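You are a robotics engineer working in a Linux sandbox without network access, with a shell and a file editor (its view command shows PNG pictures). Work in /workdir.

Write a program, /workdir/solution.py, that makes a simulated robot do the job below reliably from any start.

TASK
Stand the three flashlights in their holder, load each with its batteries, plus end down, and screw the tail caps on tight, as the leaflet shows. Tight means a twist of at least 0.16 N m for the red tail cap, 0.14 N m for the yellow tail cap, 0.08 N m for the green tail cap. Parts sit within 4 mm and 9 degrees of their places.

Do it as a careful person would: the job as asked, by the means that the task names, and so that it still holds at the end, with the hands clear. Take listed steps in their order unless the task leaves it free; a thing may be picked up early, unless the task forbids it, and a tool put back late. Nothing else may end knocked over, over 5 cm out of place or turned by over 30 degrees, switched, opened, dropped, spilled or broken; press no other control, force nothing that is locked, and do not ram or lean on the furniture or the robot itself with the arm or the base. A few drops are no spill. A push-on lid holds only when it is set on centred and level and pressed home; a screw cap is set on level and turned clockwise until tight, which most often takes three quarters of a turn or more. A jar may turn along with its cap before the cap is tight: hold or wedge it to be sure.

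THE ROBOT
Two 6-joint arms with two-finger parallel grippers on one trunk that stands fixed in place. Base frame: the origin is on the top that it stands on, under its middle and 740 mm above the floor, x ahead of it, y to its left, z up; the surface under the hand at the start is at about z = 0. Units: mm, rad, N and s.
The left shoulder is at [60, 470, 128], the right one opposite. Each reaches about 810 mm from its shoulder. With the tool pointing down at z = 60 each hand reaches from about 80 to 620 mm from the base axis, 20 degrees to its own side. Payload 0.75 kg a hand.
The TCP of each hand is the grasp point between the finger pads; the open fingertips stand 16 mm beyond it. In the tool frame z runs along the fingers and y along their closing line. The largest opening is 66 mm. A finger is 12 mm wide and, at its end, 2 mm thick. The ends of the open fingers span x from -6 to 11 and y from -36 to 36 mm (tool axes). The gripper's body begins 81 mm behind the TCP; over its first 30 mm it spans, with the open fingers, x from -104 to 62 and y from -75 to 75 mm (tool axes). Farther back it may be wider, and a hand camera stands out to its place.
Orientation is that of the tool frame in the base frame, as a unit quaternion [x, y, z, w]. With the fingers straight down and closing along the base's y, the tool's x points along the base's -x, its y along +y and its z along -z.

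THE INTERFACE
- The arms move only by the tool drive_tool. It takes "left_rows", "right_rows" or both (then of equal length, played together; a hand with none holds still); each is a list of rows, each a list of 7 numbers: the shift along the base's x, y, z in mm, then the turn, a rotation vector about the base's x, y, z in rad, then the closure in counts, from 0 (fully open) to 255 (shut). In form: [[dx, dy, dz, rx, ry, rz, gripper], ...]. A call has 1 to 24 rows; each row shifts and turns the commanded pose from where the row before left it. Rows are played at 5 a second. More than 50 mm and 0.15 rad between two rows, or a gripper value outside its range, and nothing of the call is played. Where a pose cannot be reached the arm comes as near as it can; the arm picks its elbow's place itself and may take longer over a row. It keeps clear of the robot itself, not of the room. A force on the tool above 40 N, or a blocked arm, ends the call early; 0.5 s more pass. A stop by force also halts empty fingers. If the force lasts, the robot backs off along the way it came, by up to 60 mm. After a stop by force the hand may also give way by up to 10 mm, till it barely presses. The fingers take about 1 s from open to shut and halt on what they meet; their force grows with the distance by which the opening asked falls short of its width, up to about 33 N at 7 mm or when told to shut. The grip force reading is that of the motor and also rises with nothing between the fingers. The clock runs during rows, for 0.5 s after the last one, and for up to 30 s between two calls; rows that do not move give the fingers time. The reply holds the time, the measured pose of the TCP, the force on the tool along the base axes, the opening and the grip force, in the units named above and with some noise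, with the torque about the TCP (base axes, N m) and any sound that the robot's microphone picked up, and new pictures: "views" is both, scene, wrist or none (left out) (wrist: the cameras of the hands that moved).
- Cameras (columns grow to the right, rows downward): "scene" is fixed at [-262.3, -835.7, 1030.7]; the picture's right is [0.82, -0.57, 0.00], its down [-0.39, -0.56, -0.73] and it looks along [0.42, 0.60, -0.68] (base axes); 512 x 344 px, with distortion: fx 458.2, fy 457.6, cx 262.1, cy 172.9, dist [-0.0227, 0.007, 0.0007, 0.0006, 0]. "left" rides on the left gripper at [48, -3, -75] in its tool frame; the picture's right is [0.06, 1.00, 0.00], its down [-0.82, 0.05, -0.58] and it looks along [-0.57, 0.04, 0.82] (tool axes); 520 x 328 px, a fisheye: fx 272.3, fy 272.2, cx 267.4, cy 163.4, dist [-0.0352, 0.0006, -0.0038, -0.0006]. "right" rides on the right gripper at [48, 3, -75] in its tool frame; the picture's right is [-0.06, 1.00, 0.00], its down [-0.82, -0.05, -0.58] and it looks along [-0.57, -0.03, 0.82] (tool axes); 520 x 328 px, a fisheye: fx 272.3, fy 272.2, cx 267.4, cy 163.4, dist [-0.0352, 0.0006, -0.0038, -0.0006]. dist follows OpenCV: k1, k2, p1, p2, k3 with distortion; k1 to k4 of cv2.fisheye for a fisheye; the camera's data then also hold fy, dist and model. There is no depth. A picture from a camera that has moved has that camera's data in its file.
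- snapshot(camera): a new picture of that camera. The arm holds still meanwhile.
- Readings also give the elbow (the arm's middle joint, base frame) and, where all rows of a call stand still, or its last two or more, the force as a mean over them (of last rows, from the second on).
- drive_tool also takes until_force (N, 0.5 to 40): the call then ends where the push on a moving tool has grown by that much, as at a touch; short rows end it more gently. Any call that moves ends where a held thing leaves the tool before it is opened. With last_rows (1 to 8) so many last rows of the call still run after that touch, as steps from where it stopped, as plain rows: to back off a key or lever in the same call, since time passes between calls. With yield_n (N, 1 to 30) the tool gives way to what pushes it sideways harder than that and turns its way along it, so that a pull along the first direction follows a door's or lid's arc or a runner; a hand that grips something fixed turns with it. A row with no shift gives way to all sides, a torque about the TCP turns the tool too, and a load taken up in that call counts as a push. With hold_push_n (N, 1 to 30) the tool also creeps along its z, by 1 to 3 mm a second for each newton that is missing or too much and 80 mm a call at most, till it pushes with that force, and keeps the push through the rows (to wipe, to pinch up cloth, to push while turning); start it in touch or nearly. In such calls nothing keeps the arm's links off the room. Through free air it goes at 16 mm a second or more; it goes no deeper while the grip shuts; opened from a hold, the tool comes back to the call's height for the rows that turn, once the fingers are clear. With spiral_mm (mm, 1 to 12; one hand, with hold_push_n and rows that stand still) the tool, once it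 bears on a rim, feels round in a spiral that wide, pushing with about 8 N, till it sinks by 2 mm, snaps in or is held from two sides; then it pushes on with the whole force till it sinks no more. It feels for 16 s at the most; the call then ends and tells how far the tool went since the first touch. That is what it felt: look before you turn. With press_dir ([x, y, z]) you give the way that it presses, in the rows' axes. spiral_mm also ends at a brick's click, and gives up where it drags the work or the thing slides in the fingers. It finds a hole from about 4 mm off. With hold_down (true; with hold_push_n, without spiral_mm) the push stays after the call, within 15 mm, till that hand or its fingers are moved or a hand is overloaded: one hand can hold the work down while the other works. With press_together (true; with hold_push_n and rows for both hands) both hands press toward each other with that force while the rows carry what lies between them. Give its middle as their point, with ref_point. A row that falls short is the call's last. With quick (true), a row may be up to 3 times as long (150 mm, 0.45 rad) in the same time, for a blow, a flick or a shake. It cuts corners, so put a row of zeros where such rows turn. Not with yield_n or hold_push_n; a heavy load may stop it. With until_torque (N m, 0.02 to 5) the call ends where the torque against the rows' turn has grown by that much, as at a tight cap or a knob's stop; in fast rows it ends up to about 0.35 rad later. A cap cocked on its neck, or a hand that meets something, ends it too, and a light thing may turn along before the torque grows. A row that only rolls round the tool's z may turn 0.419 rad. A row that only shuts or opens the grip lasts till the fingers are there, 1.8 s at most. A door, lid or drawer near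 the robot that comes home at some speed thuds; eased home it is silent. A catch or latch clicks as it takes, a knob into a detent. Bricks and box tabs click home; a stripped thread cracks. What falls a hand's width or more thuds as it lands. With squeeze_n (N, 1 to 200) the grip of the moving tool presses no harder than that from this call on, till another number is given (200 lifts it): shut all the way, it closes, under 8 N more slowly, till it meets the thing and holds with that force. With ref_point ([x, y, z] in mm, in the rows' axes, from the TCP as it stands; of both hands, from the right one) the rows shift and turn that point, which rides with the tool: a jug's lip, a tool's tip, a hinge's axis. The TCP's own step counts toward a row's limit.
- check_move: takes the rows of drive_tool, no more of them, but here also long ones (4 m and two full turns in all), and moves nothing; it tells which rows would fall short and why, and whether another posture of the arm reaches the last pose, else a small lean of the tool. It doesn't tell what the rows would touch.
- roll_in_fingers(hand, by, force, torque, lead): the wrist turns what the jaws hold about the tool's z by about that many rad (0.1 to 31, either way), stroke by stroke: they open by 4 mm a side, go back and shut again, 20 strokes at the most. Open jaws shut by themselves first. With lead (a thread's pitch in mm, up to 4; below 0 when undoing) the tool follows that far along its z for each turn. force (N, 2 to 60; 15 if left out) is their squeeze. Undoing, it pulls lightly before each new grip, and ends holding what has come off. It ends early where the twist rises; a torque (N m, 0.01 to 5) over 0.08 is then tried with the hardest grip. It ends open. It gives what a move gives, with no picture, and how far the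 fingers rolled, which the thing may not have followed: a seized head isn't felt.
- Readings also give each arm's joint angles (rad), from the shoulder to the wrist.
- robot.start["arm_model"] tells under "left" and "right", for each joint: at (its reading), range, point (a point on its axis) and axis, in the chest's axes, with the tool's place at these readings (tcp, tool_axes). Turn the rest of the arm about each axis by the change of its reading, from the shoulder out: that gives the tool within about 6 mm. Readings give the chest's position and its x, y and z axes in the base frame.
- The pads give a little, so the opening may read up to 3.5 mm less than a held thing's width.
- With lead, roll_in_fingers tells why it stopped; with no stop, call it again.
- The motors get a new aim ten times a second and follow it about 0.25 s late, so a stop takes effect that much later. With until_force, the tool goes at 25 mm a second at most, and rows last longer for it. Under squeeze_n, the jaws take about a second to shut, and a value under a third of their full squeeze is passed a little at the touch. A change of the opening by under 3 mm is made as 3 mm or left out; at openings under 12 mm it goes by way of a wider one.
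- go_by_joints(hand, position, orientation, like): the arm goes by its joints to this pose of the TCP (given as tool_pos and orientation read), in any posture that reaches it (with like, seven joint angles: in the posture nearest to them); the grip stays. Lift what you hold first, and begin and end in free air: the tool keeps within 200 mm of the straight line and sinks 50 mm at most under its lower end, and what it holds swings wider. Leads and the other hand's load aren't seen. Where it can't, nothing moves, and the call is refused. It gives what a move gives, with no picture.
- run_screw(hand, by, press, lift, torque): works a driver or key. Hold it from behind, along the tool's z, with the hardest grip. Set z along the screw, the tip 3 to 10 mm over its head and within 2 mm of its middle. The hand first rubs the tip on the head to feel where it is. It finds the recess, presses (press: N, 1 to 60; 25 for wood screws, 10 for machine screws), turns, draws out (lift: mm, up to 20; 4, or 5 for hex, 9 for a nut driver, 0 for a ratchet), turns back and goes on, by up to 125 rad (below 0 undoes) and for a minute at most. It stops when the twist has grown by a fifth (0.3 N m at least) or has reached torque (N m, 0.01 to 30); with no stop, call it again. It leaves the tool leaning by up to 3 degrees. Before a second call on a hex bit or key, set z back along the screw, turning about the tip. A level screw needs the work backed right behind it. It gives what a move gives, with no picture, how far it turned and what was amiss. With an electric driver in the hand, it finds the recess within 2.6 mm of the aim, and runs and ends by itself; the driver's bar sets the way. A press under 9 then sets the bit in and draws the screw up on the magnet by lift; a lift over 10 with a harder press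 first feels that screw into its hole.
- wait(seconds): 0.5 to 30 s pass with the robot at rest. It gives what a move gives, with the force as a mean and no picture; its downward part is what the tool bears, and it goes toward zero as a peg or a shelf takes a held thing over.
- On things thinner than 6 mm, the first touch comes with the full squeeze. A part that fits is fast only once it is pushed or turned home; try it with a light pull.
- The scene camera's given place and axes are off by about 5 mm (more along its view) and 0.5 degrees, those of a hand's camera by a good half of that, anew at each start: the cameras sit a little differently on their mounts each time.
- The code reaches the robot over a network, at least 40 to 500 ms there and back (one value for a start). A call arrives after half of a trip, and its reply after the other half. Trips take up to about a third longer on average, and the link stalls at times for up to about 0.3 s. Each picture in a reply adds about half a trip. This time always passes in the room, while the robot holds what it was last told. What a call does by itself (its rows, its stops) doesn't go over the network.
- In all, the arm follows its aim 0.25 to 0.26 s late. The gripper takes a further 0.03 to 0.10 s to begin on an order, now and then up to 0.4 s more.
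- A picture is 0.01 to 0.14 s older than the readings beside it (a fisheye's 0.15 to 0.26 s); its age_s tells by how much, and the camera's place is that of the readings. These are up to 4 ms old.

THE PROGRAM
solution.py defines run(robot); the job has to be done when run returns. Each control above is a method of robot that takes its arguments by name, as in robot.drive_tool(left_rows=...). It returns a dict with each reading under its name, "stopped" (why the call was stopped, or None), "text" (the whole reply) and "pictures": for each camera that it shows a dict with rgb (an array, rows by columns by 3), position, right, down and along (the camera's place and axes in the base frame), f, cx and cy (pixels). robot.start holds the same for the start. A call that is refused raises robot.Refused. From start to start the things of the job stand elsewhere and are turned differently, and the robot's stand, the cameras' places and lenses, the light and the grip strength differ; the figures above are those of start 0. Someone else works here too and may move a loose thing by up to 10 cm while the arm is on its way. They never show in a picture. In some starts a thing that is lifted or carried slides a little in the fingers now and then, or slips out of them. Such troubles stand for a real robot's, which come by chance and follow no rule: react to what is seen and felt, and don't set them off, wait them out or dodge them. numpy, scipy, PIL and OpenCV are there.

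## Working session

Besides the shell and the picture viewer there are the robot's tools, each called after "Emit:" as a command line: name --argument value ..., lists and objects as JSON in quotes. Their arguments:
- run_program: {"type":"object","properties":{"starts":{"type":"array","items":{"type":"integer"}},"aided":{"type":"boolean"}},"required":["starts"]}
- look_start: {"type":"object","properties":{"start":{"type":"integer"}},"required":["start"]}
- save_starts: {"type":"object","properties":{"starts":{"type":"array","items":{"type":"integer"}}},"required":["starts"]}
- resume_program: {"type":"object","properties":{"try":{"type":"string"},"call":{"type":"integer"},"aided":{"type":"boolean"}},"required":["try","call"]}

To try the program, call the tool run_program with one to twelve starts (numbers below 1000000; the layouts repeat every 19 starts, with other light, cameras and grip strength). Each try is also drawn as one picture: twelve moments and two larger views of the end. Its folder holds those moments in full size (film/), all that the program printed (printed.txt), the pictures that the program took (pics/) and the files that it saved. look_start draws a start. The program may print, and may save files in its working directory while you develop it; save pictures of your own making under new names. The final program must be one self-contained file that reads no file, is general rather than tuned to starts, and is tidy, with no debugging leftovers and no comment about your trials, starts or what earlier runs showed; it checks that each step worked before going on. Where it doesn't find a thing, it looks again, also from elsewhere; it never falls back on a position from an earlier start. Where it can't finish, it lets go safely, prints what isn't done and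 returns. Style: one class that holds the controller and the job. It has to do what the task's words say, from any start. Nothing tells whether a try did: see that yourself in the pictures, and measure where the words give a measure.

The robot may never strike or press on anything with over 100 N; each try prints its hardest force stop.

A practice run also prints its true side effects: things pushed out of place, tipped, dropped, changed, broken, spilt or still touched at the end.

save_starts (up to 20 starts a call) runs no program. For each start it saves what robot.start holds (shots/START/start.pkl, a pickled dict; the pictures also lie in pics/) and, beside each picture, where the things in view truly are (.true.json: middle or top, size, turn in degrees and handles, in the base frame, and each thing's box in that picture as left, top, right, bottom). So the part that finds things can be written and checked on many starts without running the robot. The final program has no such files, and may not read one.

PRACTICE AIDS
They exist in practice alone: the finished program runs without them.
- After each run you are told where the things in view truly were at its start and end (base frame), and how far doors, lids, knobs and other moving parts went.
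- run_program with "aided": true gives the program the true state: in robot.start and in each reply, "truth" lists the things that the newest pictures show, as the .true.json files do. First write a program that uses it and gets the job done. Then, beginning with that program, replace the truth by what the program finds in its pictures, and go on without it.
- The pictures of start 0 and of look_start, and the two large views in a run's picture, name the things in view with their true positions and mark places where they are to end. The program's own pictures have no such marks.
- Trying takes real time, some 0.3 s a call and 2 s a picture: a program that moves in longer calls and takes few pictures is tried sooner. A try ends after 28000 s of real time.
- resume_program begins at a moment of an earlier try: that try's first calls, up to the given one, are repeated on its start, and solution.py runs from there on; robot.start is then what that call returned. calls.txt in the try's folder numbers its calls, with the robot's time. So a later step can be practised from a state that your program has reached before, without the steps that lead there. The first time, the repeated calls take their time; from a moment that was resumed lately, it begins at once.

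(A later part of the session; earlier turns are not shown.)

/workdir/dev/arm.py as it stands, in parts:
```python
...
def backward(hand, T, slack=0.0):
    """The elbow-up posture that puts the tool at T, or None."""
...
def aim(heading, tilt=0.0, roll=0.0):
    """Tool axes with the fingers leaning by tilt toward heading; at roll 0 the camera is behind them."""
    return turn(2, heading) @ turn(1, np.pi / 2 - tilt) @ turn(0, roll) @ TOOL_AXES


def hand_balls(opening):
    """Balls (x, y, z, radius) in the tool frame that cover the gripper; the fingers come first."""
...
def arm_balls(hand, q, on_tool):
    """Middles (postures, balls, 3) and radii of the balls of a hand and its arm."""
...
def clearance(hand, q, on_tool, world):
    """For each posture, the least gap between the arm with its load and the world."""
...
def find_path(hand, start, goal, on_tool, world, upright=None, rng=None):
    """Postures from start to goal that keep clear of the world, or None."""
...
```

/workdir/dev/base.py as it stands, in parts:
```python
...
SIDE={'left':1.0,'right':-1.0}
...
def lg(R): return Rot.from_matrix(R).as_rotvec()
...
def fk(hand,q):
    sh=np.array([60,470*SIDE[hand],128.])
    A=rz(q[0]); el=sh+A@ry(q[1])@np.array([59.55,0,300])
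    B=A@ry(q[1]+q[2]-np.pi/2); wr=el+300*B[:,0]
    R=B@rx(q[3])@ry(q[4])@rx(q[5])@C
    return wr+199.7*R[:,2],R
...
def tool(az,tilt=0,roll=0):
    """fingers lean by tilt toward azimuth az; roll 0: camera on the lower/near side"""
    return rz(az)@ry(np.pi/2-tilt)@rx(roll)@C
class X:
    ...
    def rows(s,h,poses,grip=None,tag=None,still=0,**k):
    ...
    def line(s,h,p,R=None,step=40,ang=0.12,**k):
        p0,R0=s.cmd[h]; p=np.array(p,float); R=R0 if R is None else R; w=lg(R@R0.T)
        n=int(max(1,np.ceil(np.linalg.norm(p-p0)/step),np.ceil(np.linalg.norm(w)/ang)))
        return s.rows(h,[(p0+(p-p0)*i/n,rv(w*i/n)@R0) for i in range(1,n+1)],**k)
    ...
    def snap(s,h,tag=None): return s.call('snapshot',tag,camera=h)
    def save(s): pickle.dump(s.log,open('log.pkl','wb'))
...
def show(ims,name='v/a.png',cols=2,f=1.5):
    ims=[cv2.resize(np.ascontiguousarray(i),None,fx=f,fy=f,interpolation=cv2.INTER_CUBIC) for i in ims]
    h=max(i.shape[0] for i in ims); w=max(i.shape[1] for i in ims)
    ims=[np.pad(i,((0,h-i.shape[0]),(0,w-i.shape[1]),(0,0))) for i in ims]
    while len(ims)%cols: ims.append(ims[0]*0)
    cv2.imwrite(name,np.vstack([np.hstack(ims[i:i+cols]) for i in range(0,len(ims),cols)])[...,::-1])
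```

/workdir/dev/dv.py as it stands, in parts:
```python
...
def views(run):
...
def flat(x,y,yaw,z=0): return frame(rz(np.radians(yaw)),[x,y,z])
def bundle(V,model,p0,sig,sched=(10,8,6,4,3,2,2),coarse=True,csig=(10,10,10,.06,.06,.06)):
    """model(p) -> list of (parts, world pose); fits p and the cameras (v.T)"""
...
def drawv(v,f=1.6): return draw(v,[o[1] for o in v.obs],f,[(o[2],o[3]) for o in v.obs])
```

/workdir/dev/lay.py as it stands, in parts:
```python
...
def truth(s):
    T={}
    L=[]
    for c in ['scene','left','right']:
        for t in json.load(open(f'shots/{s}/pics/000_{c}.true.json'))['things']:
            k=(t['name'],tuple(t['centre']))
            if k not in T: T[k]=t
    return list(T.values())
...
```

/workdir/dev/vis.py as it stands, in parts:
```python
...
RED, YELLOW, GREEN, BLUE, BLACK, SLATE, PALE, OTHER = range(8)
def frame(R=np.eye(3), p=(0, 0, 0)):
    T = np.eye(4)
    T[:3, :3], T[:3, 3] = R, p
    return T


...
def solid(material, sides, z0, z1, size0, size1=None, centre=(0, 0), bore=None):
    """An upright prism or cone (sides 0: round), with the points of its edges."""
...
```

View /workdir/start0/pics/000_scene.png

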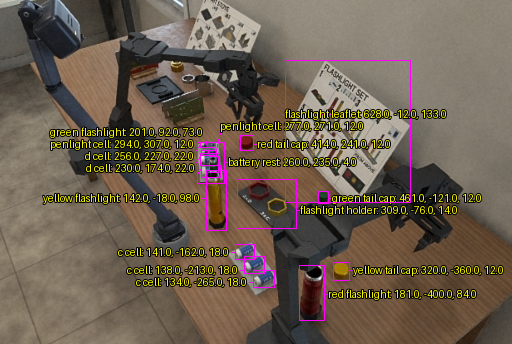

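```bash
cd /workdir && python dev/lay.py && cat dev/e3.py dev/e4.py && cat dev/c2.py && python -c "
import sys; sys.path.insert(0,'dev')
from lay import *
for t in truth(0): print(t)
"
```

```text
0 battery rest 260,235,-116; F holder 309,-76,-87; F leaflet 628,-12,-97; green F 201,92,47; green tail cap 461,-121,-170; red F 181,-400,-123; red tail cap 414,241,117; yellow F 142,-18,9; yellow tail cap 320,-360,-141
1 battery rest 258,-221,-95; battery rest 280,337,-64; F holder 284,40,-83; green F 414,51,-150; green tail cap 435,-285,-81; red F 456,-201,-179; red tail cap 145,-1,-11; yellow F 423,164,126; yellow tail cap 148,-163,155
2 battery rest 268,221,-88; F holder 310,-28,-89; F leaflet 629,-41,-93; green F 446,73,-131; green tail cap 418,-298,36; red F 446,-83,-178; red tail cap 99,232,48; yellow F 459,238,-127; yellow tail cap 192,-31,40
3 battery rest 258,-235,-102; F holder 302,-64,173; F leaflet 644,8,-91; green F 343,184,-171; green tail cap 456,143,-58; red F 397,-209,-126; red tail cap 324,77,161; yellow F 433,348,-22; yellow tail cap 247,-420,34
4 battery rest 244,-201,-91; battery rest 230,327,-75; F holder 296,37,-76; green F 353,338,74; green tail cap 171,-1,155; red F 448,-35,139; red tail cap 343,405,-89; yellow F 409,249,-32; yellow tail cap 398,-319,8
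5 battery rest 308,250,-103; battery rest 247,-290,-100; F holder 300,-25,-90; green F 407,96,-103; green tail cap 402,-264,36; red F 440,-157,61; red tail cap 443,-13,12; yellow F 204,29,180; yellow tail cap 190,-73,57
6 battery rest 195,163,-93; battery rest 227,-346,-85; F holder 248,-113,-93; green F 537,71,8; green tail cap 399,-33,37; red F 358,-367,-144; red tail cap 470,115,-28; yellow F 365,-112,47; yellow tail cap 114,-220,-58
7 battery rest 258,248,-88; F holder 233,-14,99; F leaflet 624,-31,-101; green F 154,273,-50; green tail cap 375,-126,-11; red F 364,-57,-178; red tail cap 387,33,-163; yellow F 339,393,-106; yellow tail cap 79,-134,-28
8 door plate 315,485,0; F holder 280,-137,-153; green F 486,112,105; green tail cap 439,-319,-50; red F 335,-560,136; red tail cap 403,152,80; side plate 315,435,0; yellow F 278,156,-32; yellow tail cap 505,-292,96
9 battery rest 246,226,-82; battery rest 227,-241,-106; F holder 202,-11,164; green F 337,270,157; green tail cap 328,-154,-94; red F 406,17,-146; red tail cap 372,176,-89; yellow F 450,301,56; yellow tail cap 431,-239,-141
10 battery rest 264,151,-78; battery rest 228,-314,-110; F holder 222,-60,-2; green F 448,213,-22; green tail cap 329,-276,26; red F 459,-444,122; red tail cap 380,218,-11; yellow F 151,97,-178; yellow tail cap 259,-160,83
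11 battery rest 295,-228,-97; battery rest 258,329,-88; F holder 308,22,-101; green F 149,146,-103; green tail cap 197,-376,-135; red F 457,-120,-1; red tail cap 425,177,-90; yellow F 425,250,87; yellow tail cap 167,-100,49
12 battery rest 275,285,-87; battery rest 142,-249,-126; F holder 302,-15,-87; F leaflet 636,-9,-89; green F 442,297,41; green tail cap 468,-95,154; red F 191,-68,61; red tail cap 415,228,-168; yellow F 413,29,-86; yellow tail cap 427,-341,27
13 door plate 265,535,0; F holder 130,-137,-166; green F 360,293,58; green tail cap 308,-71,-99; red F 384,-273,174; red tail cap 301,73,152; side plate 265,485,0; yellow F 129,3,20; yellow tail cap 76,-318,18
14 battery rest 308,254,-94; battery rest 141,-240,-113; F holder 335,-31,-94; green F 218,74,-81; green tail cap 453,-370,-171; red F 463,-207,173; red tail cap 448,-95,-85; yellow F 144,-68,118; yellow tail cap 343,-257,40
15 door plate 315,385,0; F holder 151,-232,-130; green F 384,166,-145; green tail cap 215,-593,57; red F 463,-331,-169; red tail cap 430,-242,-139; steel cup 460,462,-70; yellow F 450,52,-56; yellow tail cap 370,-396,-168
16 battery rest 276,-294,-82; F holder 188,-21,-66; F leaflet 603,-111,-82; green F 399,296,75; green tail cap 347,-1,-156; red F 154,-220,64; red tail cap 367,-98,-147; yellow F 464,184,64; yellow tail cap 428,-207,130
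17 battery rest 262,252,-90; battery rest 245,-155,-83; F holder 201,10,4; green F 23,164,-67; green tail cap 379,-193,-166; red F 467,-350,1; red tail cap 346,-123,-63; yellow F 357,177,-59; yellow tail cap 206,-396,85
18 battery rest 271,-218,-59; battery rest 139,169,-103; F holder 300,25,-90; green F 420,310,136; green tail cap 142,-97,64; red F 169,7,-12; red tail cap 414,27,-26; yellow F 433,461,173; yellow tail cap 451,-139,159
19 battery rest 260,235,-116; F holder 309,-76,-87; F leaflet 628,-12,-97; green F 201,92,47; green tail cap 461,-121,-170; red F 181,-400,-123; red tail cap 414,241,117; yellow F 142,-18,9; yellow tail cap 320,-360,-141

def run(robot):
    x=X(robot)
    T={}
    for t in robot.start['truth']: T.setdefault(t['name'],[]).append(np.array(t['centre']))
    def v(h,tag,tg,az,tilt,dist,roll=0):
        r=x.joint(h,*look(tg,az,tilt,dist,roll),still=2)
        if r: x.snap(h,tag)
    try:
        h='left'
        x.line(h,[333,150,290])
        v(h,'red_socket',[305,4,20],-0.8,0.3,170)
        v(h,'red_socket',[305,4,20],-1.1,0.7,170)
        v(h,'holder',[309,-60,10],-0.9,0.6,260)
        x.joint(h,[400,200,200],tool(-0.7,0))
        v(h,'red_cap',[414,241,12],-0.6,0.0,160)
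        v(h,'red_cap',[414,241,12],-0.6,0.6,160)
        x.joint(h,[330,230,200],tool(-0.7,0))
        v(h,'cells',[250,215,20],-0.5,-0.1,170)
        v(h,'cells',[285,290,12],-0.5,-0.1,150)
        x.joint(h,[300,200,260],tool(-0.9,0))
        v(h,'green',[201,92,147],-1.2,0.1,135)
        v(h,'green',[201,92,120],-1.2,0.8,170)
        x.joint(h,[300,200,280],tool(-0.9,0.3))
        v(h,'yellow',[142,-18,196],-1.4,0.5,145)
        x.joint(h,[330,180,260],tool(-1.3,1.2))
        h='right'
        x.line(h,[395,-400,280])
        v(h,'holder',[309,-90,10],0.9,0.5,260)
        v(h,'green_socket',[313,-155,20],0.9,0.1,170)
        x.joint(h,[250,-300,280],tool(1.0,0))
        v(h,'c',[138,-213,18],1.0,0.0,290)
        x.joint(h,[250,-380,280],tool(0.5,0))
        v(h,'red',[181,-400,168],0.5,-0.1,140)
        x.joint(h,[350,-300,280],tool(0.8,0.3))
        # the hands look at each other
        x.joint(h,[340,-60,300],tool(1.5,1.85),still=2); x.snap(h,'other'); x.snap('left','other')
        x.joint('left',[360,90,200],tool(-0.9,0.0,0.9),still=2); x.joint(h,[380,-90,260],tool(1.5,1.4),still=2); x.snap(h,'other')
        x.joint('left',[360,90,200],tool(-0.9,0.0,-0.67),still=2); x.snap(h,'other')
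        x.rows('left',[x.cmd['left']],grip=255,still=5); x.snap(h,'other'); x.snap('left','shut')
        x.snap('scene')
    finally:
        x.save()

def run(robot):
    x=X(robot); rng=np.random.default_rng(1)
    T={}
    for t in robot.start['truth']: T[t['name']]=t
    posts=[(10,0,50,90)]+[(*T[c+' flashlight']['centre'][:2],32,T[c+' flashlight']['size'][2]) for c in('red','yellow','green')]
    pole=[(*p,26) for p in np.linspace([20,0,50],[-160,0,600],20)]
    Hc=np.array(T['flashlight holder']['centre']); Hy=np.radians(T['flashlight holder']['yaw'])
    def world(h):
        o='left' if h=='right' else 'right'; P,r=arm_balls(o,x.q(o),hand_balls(66))
        return Bag(floor=45,posts=np.array(posts,float),boxes=[(frame(p=[660,-100,0]),np.array([130,400,270])),(frame(p=[400,700,0]),np.array([250,320,90]))],balls=np.vstack([pole,np.column_stack([P[0],r])]))
    def go(h,q,**k):
        q0=backward(h,frame(x.cmd[h][1],x.cmd[h][0]),0.1)
        path=find_path(h,q0,q,hand_balls(66),world(h),None,rng)
        if path is None: print('no path'); return False
        P=[]
        for a,b in zip(path,path[1:]):
            for n in range(1,200):
                Q=[fk(h,a+(b-a)*i/n) for i in range(n+1)]
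                if all(np.linalg.norm(a[0]-b[0])<45 and np.linalg.norm(lg(a[1]@b[1].T))<0.14 for a,b in zip(Q,Q[1:])): break
            P+=Q[1:]+[Q[-1]]
        x.rows(h,P,still=2); 
        e=x.q(h)-q
        if np.abs(e).max()>0.06: print('off',h,q.round(2),e.round(2),x.last['text'][-300:])
        return True
    park={h:backward(h,frame(aim(0),[300,470*SIDE[h],330])) for h in SIDE}
    try:
        for h in SIDE:
            x.line(h,x.cmd[h][0]+[-20*0,0,40])
        for h in SIDE: go(h,park[h])
        for h in SIDE:
            n=0
            while n<26:
                tg=Hc+rz(Hy)@[rng.uniform(-40,40),0,0]
                p,R=look(tg,rng.uniform(-3.14,3.14),rng.uniform(0,0.9),rng.uniform(190,300),rng.uniform(-3.14,3.14) if n%2 else rng.normal()*0.4)
                q=backward(h,frame(R,p))
                if q is None or clearance(h,q,hand_balls(66),world(h))[0]<25: continue
                if go(h,q): x.snap(h,'cal'); n+=1
            go(h,backward(h,frame(aim(0,1.3),[450,470*SIDE[h],400])))
            for g in (0,40,80,120,160,200,255,0):
                x.rows(h,[x.cmd[h]],grip=g,still=4); print(g,x.last[h+'_opening']); x.snap(h,'finger')
            go(h,park[h])
    finally:
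        x.save()
import sys; sys.path.insert(0,'/workdir/dev')
from dv import *
from scipy.sparse.csgraph import dijkstra
exec(open('/workdir/dev/arm.py').read())
D=pickle.load(open('/workdir/dev/cal.pkl','rb'))
def mean_frame(Ts): return frame(Rot.from_matrix([T[:3,:3] for T in Ts]).mean().as_matrix(),np.mean([T[:3,3] for T in Ts],0))
def rd(l,h): return frame(Rot.from_quat(l[h+'_orientation']).as_matrix(),l[h+'_tool_pos'])
def d6(A,B): return np.concatenate([A[:3,3]-B[:3,3],lg(A[:3,:3]@B[:3,:3].T)])
def jac(h,q):
    L=chain(h,q); y=L.base[:,1]
    ax=np.array([UP,y,y,L.forearm[:,0],L.forearm[:,1],L.tool[:,2]]); pt=np.array([SHOULDER[h],SHOULDER[h],L.elbow,L.wrist,L.wrist,L.wrist])
    return ax,pt,L
def torque(h,q):
    ax,pt,L=jac(h,q)
    ms=[(0.8,SHOULDER[h]+0.65*(L.elbow-SHOULDER[h]),1),(0.75,(L.elbow+L.wrist)/2+0.1*(L.wrist-L.elbow),2),(0.15,L.wrist+45*L.tool[:,2],4),(0.6,L.tcp+L.tool@[-24,0,-100],5)]
    return np.array([sum(m*9.81e-3*np.cross(c-pt[j],-UP)@ax[j] for m,c,k in ms if k>=j) for j in range(6)])
if __name__=='__main__':
  for (s,h),rows in D.items():
    CT=mean_frame([inverse(rd(l,h))@P for q,P,T,hp,l in rows])
    if s==8: print(h,CT[:3].round(4).tolist(), np.std([d6(inverse(rd(l,h))@P,CT) for q,P,T,hp,l in rows],0)*[1,1,1,1e3,1e3,1e3])
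    Q=[backward(h,P@inverse(CT),0.5) for q,P,T,hp,l in rows]; tq=[torque(h,q) for q in Q]
    hps=sorted(set(r[3] for r in rows))
    for name,use in (('offs',0),('sag',1),('sag+sign',2)):
        def pred(x,i):
            q=Q[i]+x[:6]+(use>0)*x[12:18]*tq[i]+(use>1)*x[18:24]*np.tanh(tq[i]/0.03)
            k=hps.index(rows[i][3]); g=x[24+3*k:27+3*k]; c=np.array([*rows[i][3][:2],0])
            G=frame(p=c+[g[0],g[1],0])@frame(rz(g[2]))@frame(p=-c)
            return G@forward(h,q)@CT@nudge(x[6:12])
        sg=np.array([.03]*6+[2.5]*3+[.005]*3+[.01,.01,.01,.05,.05,.1]+[.01]*6+[.3,.3,.005]*len(hps))
        def res(x):
            r=[]
            for i,(q,P,T,hp,l) in enumerate(rows):
                A=pred(x,i); c=np.array([*hp[:2],15]); e=apply(A@inverse(T),c)-c
                r.append(np.concatenate([e/0.4,lg(A[:3,:3]@T[:3,:3].T)/0.003]))
            return np.concatenate([np.ravel(r),x/sg])
        o=least_squares(res,np.zeros(len(sg)),x_scale=sg,loss='soft_l1',f_scale=2); r=res(o.x)[:6*len(rows)].reshape(-1,6)*[.4,.4,.4,3,3,3]; x=o.x
        print(s,h,name,'rms',np.sqrt((r**2).mean(0)).round(1),'off',(x[:6]*1e3).round(),'cam',x[6:9].round(1),(x[9:12]*1e3).round(),'sag',(x[12:18]*1e3).round(1),(x[18:24]*1e3).round() if use>1 else '')
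{'name': 'flashlight holder', 'centre': [309.0, -76.0, 14.0], 'size': [260.0, 100.0, 28.0], 'yaw': -87.0, 'tilt': 0, 'foot_top_z': [0.0, 28.0], 'box': [237, 179, 296, 228]}
{'name': 'red flashlight', 'centre': [181.0, -400.0, 84.0], 'size': [52.0, 60.0, 168.0], 'yaw': -123.0, 'tilt': 0, 'foot_top_z': [0.0, 168.0], 'box': [299, 265, 324, 320]}
{'name': 'd cell', 'centre': [256.0, 227.0, 22.0], 'size': [33.0, 33.0, 61.0], 'yaw': -116.0, 'tilt': 90, 'foot_top_z': [4.0, 39.0], 'box': [200, 153, 219, 165]}
{'name': 'd cell', 'centre': [230.0, 174.0, 22.0], 'size': [33.0, 33.0, 61.0], 'yaw': -116.0, 'tilt': 90, 'foot_top_z': [4.0, 39.0], 'box': [201, 165, 220, 177]}
{'name': 'yellow flashlight', 'centre': [142.0, -18.0, 98.0], 'size': [44.0, 51.0, 196.0], 'yaw': 9.0, 'tilt': 0, 'foot_top_z': [0.0, 196.0], 'box': [206, 170, 226, 230]}
{'name': 'c cell', 'centre': [141.0, -162.0, 18.0], 'size': [26.0, 26.0, 50.0], 'yaw': -94.0, 'tilt': 90, 'foot_top_z': [4.0, 31.0], 'box': [235, 244, 254, 259]}
{'name': 'c cell', 'centre': [138.0, -213.0, 18.0], 'size': [26.0, 26.0, 50.0], 'yaw': -94.0, 'tilt': 90, 'foot_top_z': [4.0, 31.0], 'box': [244, 256, 264, 273]}
{'name': 'c cell', 'centre': [134.0, -265.0, 18.0], 'size': [26.0, 26.0, 50.0], 'yaw': -94.0, 'tilt': 90, 'foot_top_z': [4.0, 31.0], 'box': [253, 270, 274, 287]}
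{'name': 'green flashlight', 'centre': [201.0, 92.0, 73.0], 'size': [30.0, 35.0, 147.0], 'yaw': 47.0, 'tilt': 0, 'foot_top_z': [0.0, 147.0], 'box': [209, 156, 218, 172]}
{'name': 'penlight cell', 'centre': [294.0, 307.0, 12.0], 'size': [14.0, 14.0, 50.0], 'yaw': -116.0, 'tilt': 90, 'foot_top_z': [4.0, 20.0], 'box': [200, 142, 215, 147]}
{'name': 'penlight cell', 'centre': [277.0, 271.0, 12.0], 'size': [14.0, 14.0, 50.0], 'yaw': -116.0, 'tilt': 90, 'foot_top_z': [4.0, 20.0], 'box': [201, 150, 216, 155]}
{'name': 'red tail cap', 'centre': [414.0, 241.0, 12.0], 'size': [49.0, 49.0, 24.0], 'yaw': 117.0, 'tilt': 0, 'foot_top_z': [0.0, 24.0], 'box': [240, 135, 253, 150]}
{'name': 'yellow tail cap', 'centre': [320.0, -360.0, 12.0], 'size': [41.0, 41.0, 24.0], 'yaw': -141.0, 'tilt': 0, 'foot_top_z': [0.0, 24.0], 'box': [333, 262, 349, 280]}
{'name': 'green tail cap', 'centre': [461.0, -121.0, 12.0], 'size': [30.0, 30.0, 24.0], 'yaw': -170.0, 'tilt': 0, 'foot_top_z': [0.0, 24.0], 'box': [318, 191, 328, 203]}
{'name': 'battery rest', 'centre': [260.0, 235.0, 4.0], 'size': [198.0, 76.0, 8.0], 'yaw': -116.0, 'tilt': 0, 'foot_top_z': [0.0, 8.0], 'box': [197, 142, 224, 183]}
{'name': 'flashlight leaflet', 'centre': [628.0, -12.0, 133.0], 'size': [420.0, 193.0, 265.0], 'yaw': -97.0, 'tilt': 0, 'foot_top_z': [0.0, 265.0], 'box': [285, 60, 410, 202]}
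```

```bash
cd /workdir && cat > /tmp/a.py <<'E'
import sys; sys.path.insert(0,'/workdir/dev')
from dv import *
V=views('006_start0')
print([(i,v.tag,v.hand) for i,v in enumerate(V)])
show([v.raw for v in V[3:15]],cols=3,f=1.2)
E
python /tmp/a.py
```

```text
[(0, 'red_socket', 'left'), (1, 'red_socket', 'left'), (2, 'holder', 'left'), (3, 'red_cap', 'left'), (4, 'red_cap', 'left'), (5, 'cells', 'left'), (6, 'cells', 'left'), (7, 'green', 'left'), (8, 'green', 'left'), (9, 'yellow', 'left'), (10, 'holder', 'right'), (11, 'green_socket', 'right'), (12, 'c', 'right'), (13, 'red', 'right'), (14, 'other', 'right'), (15, 'other', 'left'), (16, 'other', 'right'), (17, 'other', 'right'), (18, 'other', 'right'), (19, 'shut', 'left')]
```

View /workdir/v/a.png

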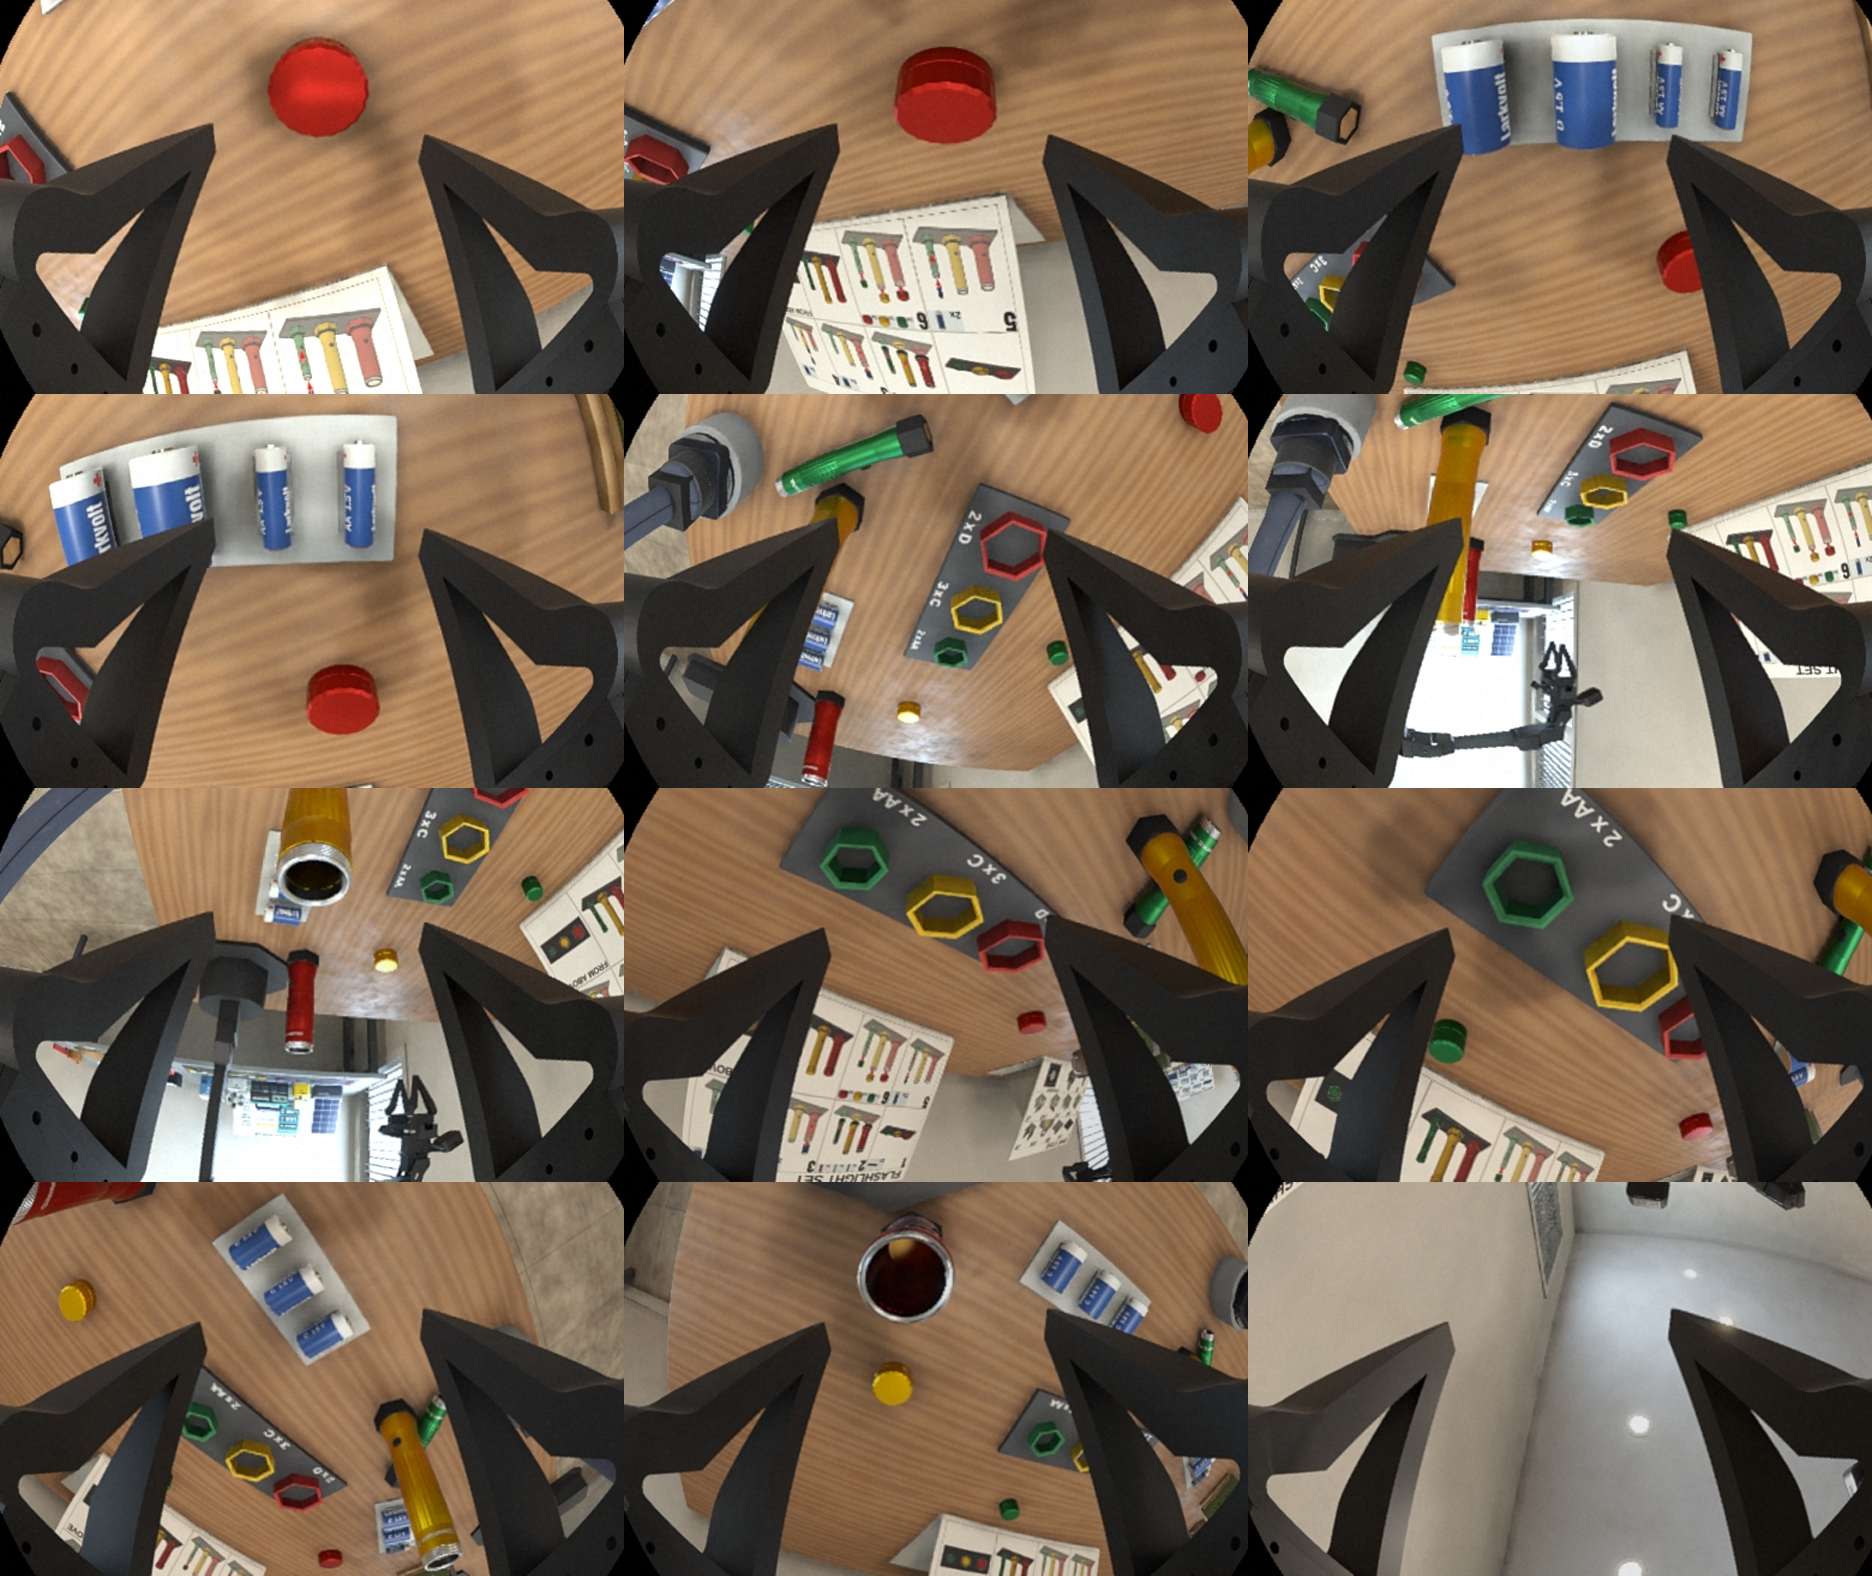

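```bash
cd /workdir && cat > dev/e5.py <<'E'

def run(robot):
    x=X(robot); rng=np.random.default_rng(1)
    T={}; cells=[]
    def take(tr):
        for t in tr:
            if 'cell' in t['name']:
                if not any(np.linalg.norm(np.subtract(t['centre'],c['centre']))<5 for c in cells): cells.append(t)
            else: T[t['name']]=t
    take(robot.start['truth'])
    pole=[(*p,26) for p in np.linspace([20,0,50],[-160,0,600],20)]
    def world(h):
        posts=[(10,0,50,90)]+[(*T[c+' flashlight']['centre'][:2],32,T[c+' flashlight']['size'][2]) for c in('red','yellow','green')]
        o='left' if h=='right' else 'right'; P,r=arm_balls(o,x.q(o),hand_balls(66))
        return Bag(floor=35,posts=np.array(posts,float),boxes=[(frame(p=[660,-100,0]),np.array([130,400,270])),(frame(p=[400,700,0]),np.array([250,320,90]))],balls=np.vstack([pole,np.column_stack([P[0],r])]))
    def go(h,q,**k):
        q0=backward(h,frame(x.cmd[h][1],x.cmd[h][0]),0.1)
        path=find_path(h,q0,q,hand_balls(66),world(h),None,rng)
        if path is None: print('no path'); return False
        P=[]
        for a,b in zip(path,path[1:]):
            for n in range(1,200):
                Q=[fk(h,a+(b-a)*i/n) for i in range(n+1)]
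                if all(np.linalg.norm(a[0]-b[0])<45 and np.linalg.norm(lg(a[1]@b[1].T))<0.14 for a,b in zip(Q,Q[1:])): break
            P+=Q[1:]+[Q[-1]]
        x.rows(h,P,still=2)
        return True
    park={h:backward(h,frame(aim(0),[300,470*SIDE[h],330])) for h in SIDE}
    try:
        for h in SIDE: x.line(h,x.cmd[h][0]+[0,0,40])
        for h in SIDE: go(h,park[h])
        for h in ('right','left'):
            jobs=[]
            for n,t in T.items():
                c=np.array(t['centre'])
                if (c[1]>-50)!=(h=='left'): continue
                if n.endswith('flashlight'): jobs+=[(n,c,0.9,1.6,190,260,0.5)]*3+[(n,c*[1,1,2],0,1.0,130,170,0.3)]*3+[(n,c*[1,1,1.8],1.1,1.7,130,170,0.35)]+[(n,c*[1,1,0.3],0.8,1.3,150,200,0.4)]
                elif 'cap' in n: jobs+=[(n,c,0,1.1,150,190,0.3)]*4
            seen=set()
            for t in cells:
                c=np.array(t['centre'])
                if (c[1]>-50)==(h=='left') and t['name'] not in seen: seen.add(t['name']); jobs+=[(t['name'],c,0,1.0,150,200,0.35)]*5
            for n,c,t0,t1,d0,d1,off in jobs:
                for k in range(600):
                    R=tool(rng.uniform(-3.14,3.14),rng.uniform(t0,t1),rng.choice([0,np.pi])+rng.normal()*0.3); d=R@np.array([-np.sin(off),0,np.cos(off)])
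                    q=backward(h,frame(R,c-rng.uniform(d0,d1)*d-R@np.array([48,0,-75.])))
                    if q is None or clearance(h,q,hand_balls(66),world(h))[0]<25: continue
                    if go(h,q): take(x.snap(h,n)['truth']); break
            go(h,park[h])
    finally:
        x.save()
E
cat dev/base.py dev/vis.py dev/head.py dev/arm.py dev/e5.py > solution.py
```

```text
(no output)
```

Emit:
run_program --starts '[5]' --aided true

```text
start 5: the program ran to its end; ended at 314 s after 130 calls; force stops 0; side effects: none; picture: runs/008_start5/film.png
truly, at the start (base frame, mm): flashlight holder middle [300.0, -25.0, 14.0], turned -90.0 degrees; red flashlight middle [440.0, -157.0, 84.0], turned 61.0 degrees; d cell middle [305.0, 241.0, 22.0], turned -103.0 degrees; d cell middle [292.0, 184.0, 22.0], turned -103.0 degrees; yellow flashlight middle [204.0, 29.0, 98.0], turned 180.0 degrees; c cell middle [256.0, -239.0, 18.0], turned -100.0 degrees; c cell middle [247.0, -290.0, 18.0], turned -100.0 degrees; c cell middle [238.0, -341.0, 18.0], turned -100.0 degrees; green flashlight middle [407.0, 96.0, 73.0], turned -103.0 degrees; penlight cell middle [326.0, 328.0, 12.0], turned -103.0 degrees; penlight cell middle [317.0, 289.0, 12.0], turned -103.0 degrees; red tail cap middle [443.0, -13.0, 12.0], turned 12.0 degrees; yellow tail cap middle [190.0, -73.0, 12.0], turned 57.0 degrees; green tail cap middle [402.0, -264.0, 12.0], turned 36.0 degrees; battery rest middle [308.0, 250.0, 4.0], turned -103.0 degrees; battery rest middle [247.0, -290.0, 4.0], turned -100.0 degrees
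truly, at the end (base frame, mm): flashlight holder middle [300.0, -25.0, 14.0], turned -90.0 degrees; red flashlight middle [440.0, -157.0, 84.0], turned 61.0 degrees; d cell middle [305.0, 241.0, 22.0], turned -103.0 degrees; d cell middle [292.0, 184.0, 22.0], turned -103.0 degrees; yellow flashlight middle [204.0, 29.0, 98.0], turned 180.0 degrees; c cell middle [256.0, -239.0, 18.0], turned -100.0 degrees; c cell middle [247.0, -290.0, 18.0], turned -100.0 degrees; c cell middle [238.0, -341.0, 18.0], turned -100.0 degrees; green flashlight middle [407.0, 96.0, 73.0], turned -103.0 degrees; penlight cell middle [326.0, 328.0, 12.0], turned -103.0 degrees; penlight cell middle [317.0, 289.0, 12.0], turned -103.0 degrees; red tail cap middle [443.0, -13.0, 12.0], turned 12.0 degrees; yellow tail cap middle [190.0, -73.0, 12.0], turned 57.0 degrees; green tail cap middle [402.0, -264.0, 12.0], turned 36.0 degrees; side plate middle [315.0, 535.0, 50.0], turned 0.0 degrees; door plate middle [315.0, 585.0, 50.0], turned 0.0 degrees
```

```bash
cd /workdir && cat > /tmp/a.py <<'E'
import sys; sys.path.insert(0,'/workdir/dev')
from dv import *
V=views('008_start5')
print([(i,v.tag,v.hand) for i,v in enumerate(V)])
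W=[v for v in V if v.tag.endswith('flashlight')]
show([v.raw[:230,130:400] for v in W],cols=6,f=1.2)
E
python /tmp/a.py
```

```text
[(0, 'red flashlight', 'right'), (1, 'red flashlight', 'right'), (2, 'red flashlight', 'right'), (3, 'red flashlight', 'right'), (4, 'red flashlight', 'right'), (5, 'red flashlight', 'right'), (6, 'red flashlight', 'right'), (7, 'red flashlight', 'right'), (8, 'yellow tail cap', 'right'), (9, 'yellow tail cap', 'right'), (10, 'yellow tail cap', 'right'), (11, 'yellow tail cap', 'right'), (12, 'green tail cap', 'right'), (13, 'green tail cap', 'right'), (14, 'green tail cap', 'right'), (15, 'green tail cap', 'right'), (16, 'c cell', 'right'), (17, 'c cell', 'right'), (18, 'c cell', 'right'), (19, 'c cell', 'right'), (20, 'c cell', 'right'), (21, 'yellow flashlight', 'left'), (22, 'yellow flashlight', 'left'), (23, 'yellow flashlight', 'left'), (24, 'yellow flashlight', 'left'), (25, 'yellow flashlight', 'left'), (26, 'yellow flashlight', 'left'), (27, 'yellow flashlight', 'left'), (28, 'yellow flashlight', 'left'), (29, 'green flashlight', 'left'), (30, 'green flashlight', 'left'), (31, 'green flashlight', 'left'), (32, 'green flashlight', 'left'), (33, 'green flashlight', 'left'), (34, 'green flashlight', 'left'), (35, 'green flashlight', 'left'), (36, 'red tail cap', 'left'), (37, 'red tail cap', 'left'), (38, 'red tail cap', 'left'), (39, 'red tail cap', 'left'), (40, 'd cell', 'left'), (41, 'd cell', 'left'), (42, 'd cell', 'left'), (43, 'd cell', 'left'), (44, 'd cell', 'left'), (45, 'penlight cell', 'left'), (46, 'penlight cell', 'left'), (47, 'penlight cell', 'left'), (48, 'penlight cell', 'left'), (49, 'penlight cell', 'left')]
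```

View /workdir/v/a.png

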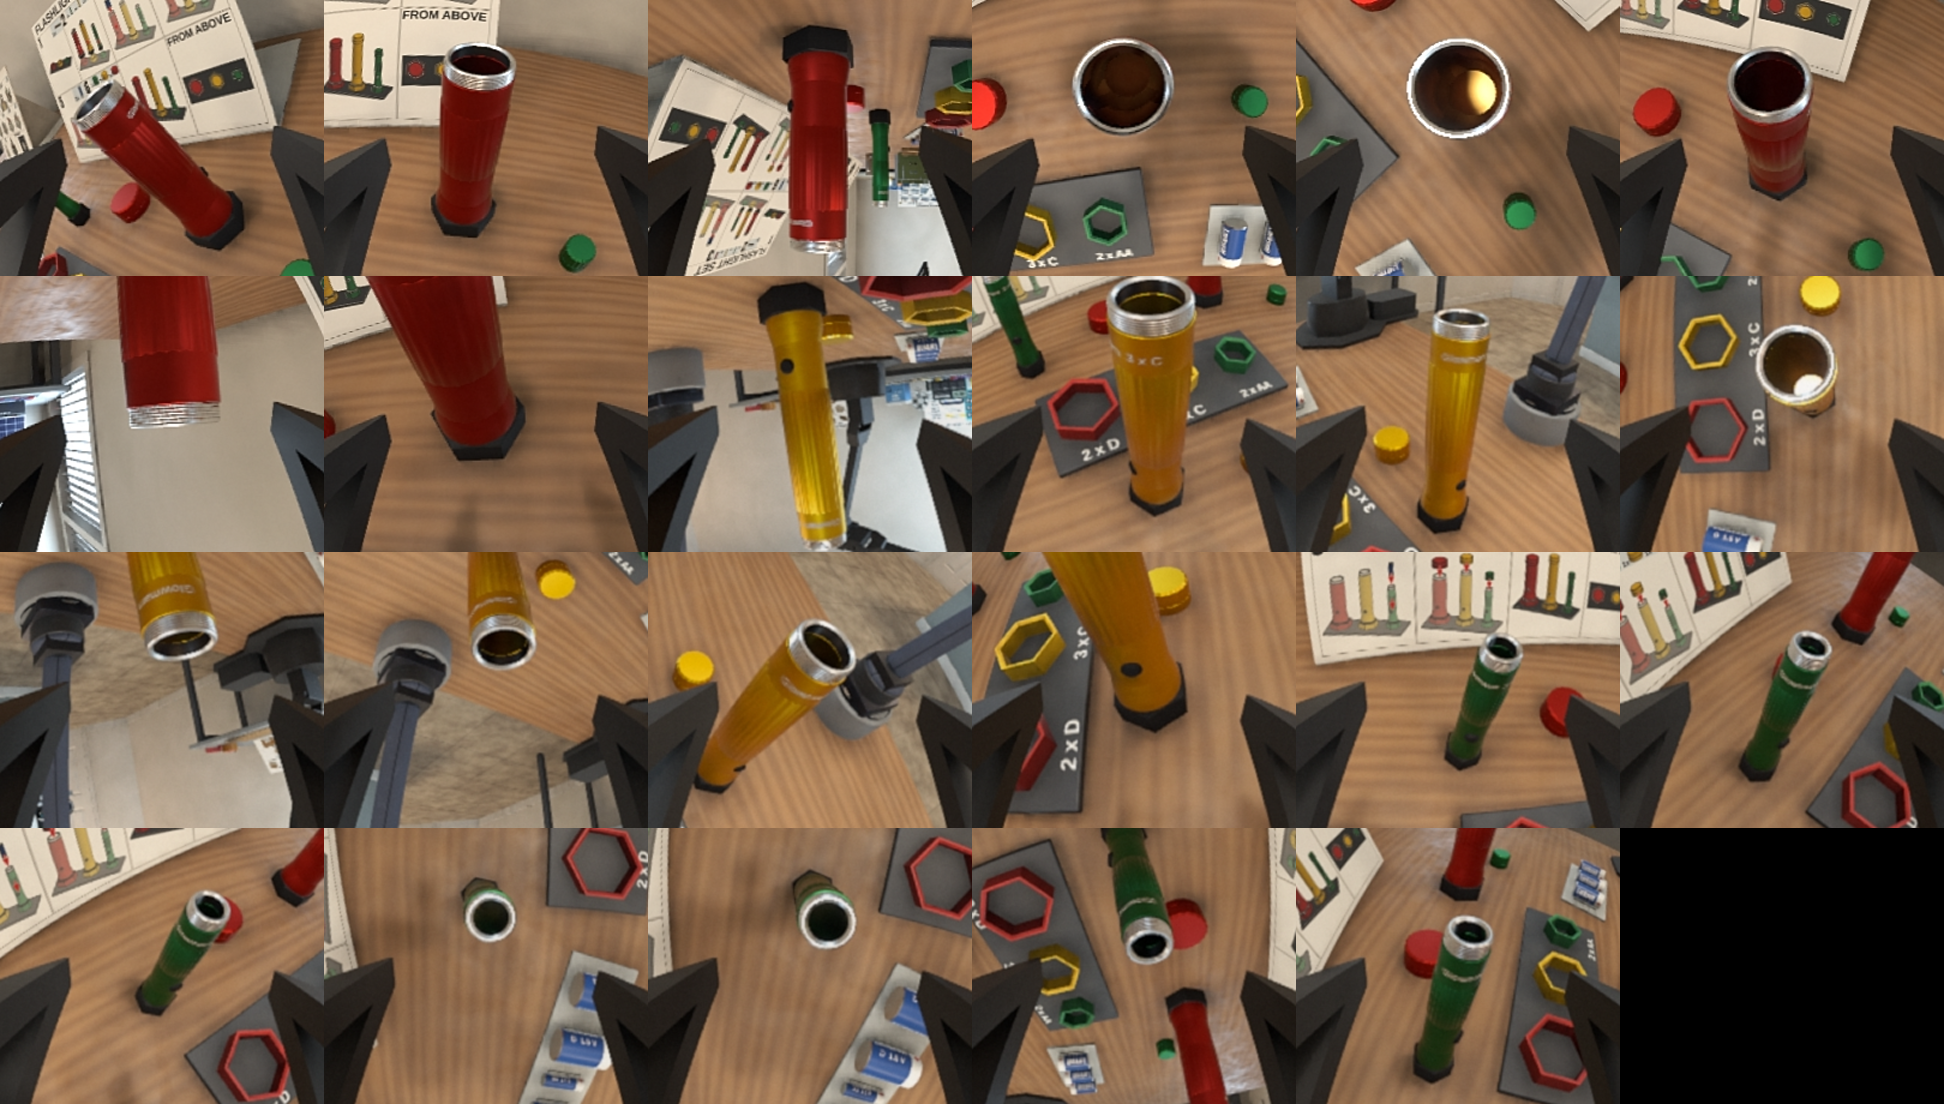

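```bash
cd /workdir && cat > dev/f1.py <<'E'
import sys; sys.path.insert(0,'/workdir/dev')
from dv import *
from c1 import hmodel,p0 as hp0
V=views('008_start5')
SP={'red':(RED,26,168,(440,-157,61),[16,25.5,36,21.5,160,20.5,17.5]),'yellow':(YELLOW,22,196,(204,29,180),[16,21.5,36,17.5,188,17,14]),'green':(GREEN,15,147,(407,96,-103),[16,14.5,36,11.5,139,11,8])}
def fmodel(m,f,H,p):
    h1,rc,h2,rt,z3,rth,rb=p[:7]
    return [solid(BLACK,6,0,h1,f),solid(m,0,h1,h2,rc,rt),solid(m,0,h2,z3,rt,bore=(rb,rb)),solid(PALE,0,z3,H,rth,bore=(rb,rb))]
ims=[]
for c,(m,f,H,pos,p) in SP.items():
    W=[v for v in V if v.tag==c+' flashlight']
    pp,sg=bundle(W,lambda p:[(fmodel(m,f,H,p),flat(*pos))],p,[3,1,5,1,2,1,1],csig=(6,6,6,.06,.06,.06),sched=(10,8,6,4,3,3,2,2,2))
    print(c,pp,sg)
    ims+=[drawv(v,1.5)[:345,195:600] for v in W]
show(ims,cols=5,f=1)
E
python dev/f1.py
```

```text
n 1344 good 1064 mad 0.206
red [ 21.58  25.26  40.55  22.09 159.53  20.75  18.56] [0.21 0.09 0.67 0.07 0.14 0.1  0.09]
n 1241 good 863 mad 0.223
yellow [ 21.32  21.34  44.03  18.11 187.88  16.52  13.02] [0.26 0.12 0.47 0.08 0.18 0.12 0.18]
n 1523 good 818 mad 0.204
green [ 18.22  12.46  36.    12.48 137.83  10.62   8.45] [0.73 0.27 5.   0.09 0.19 0.09 0.14]
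```

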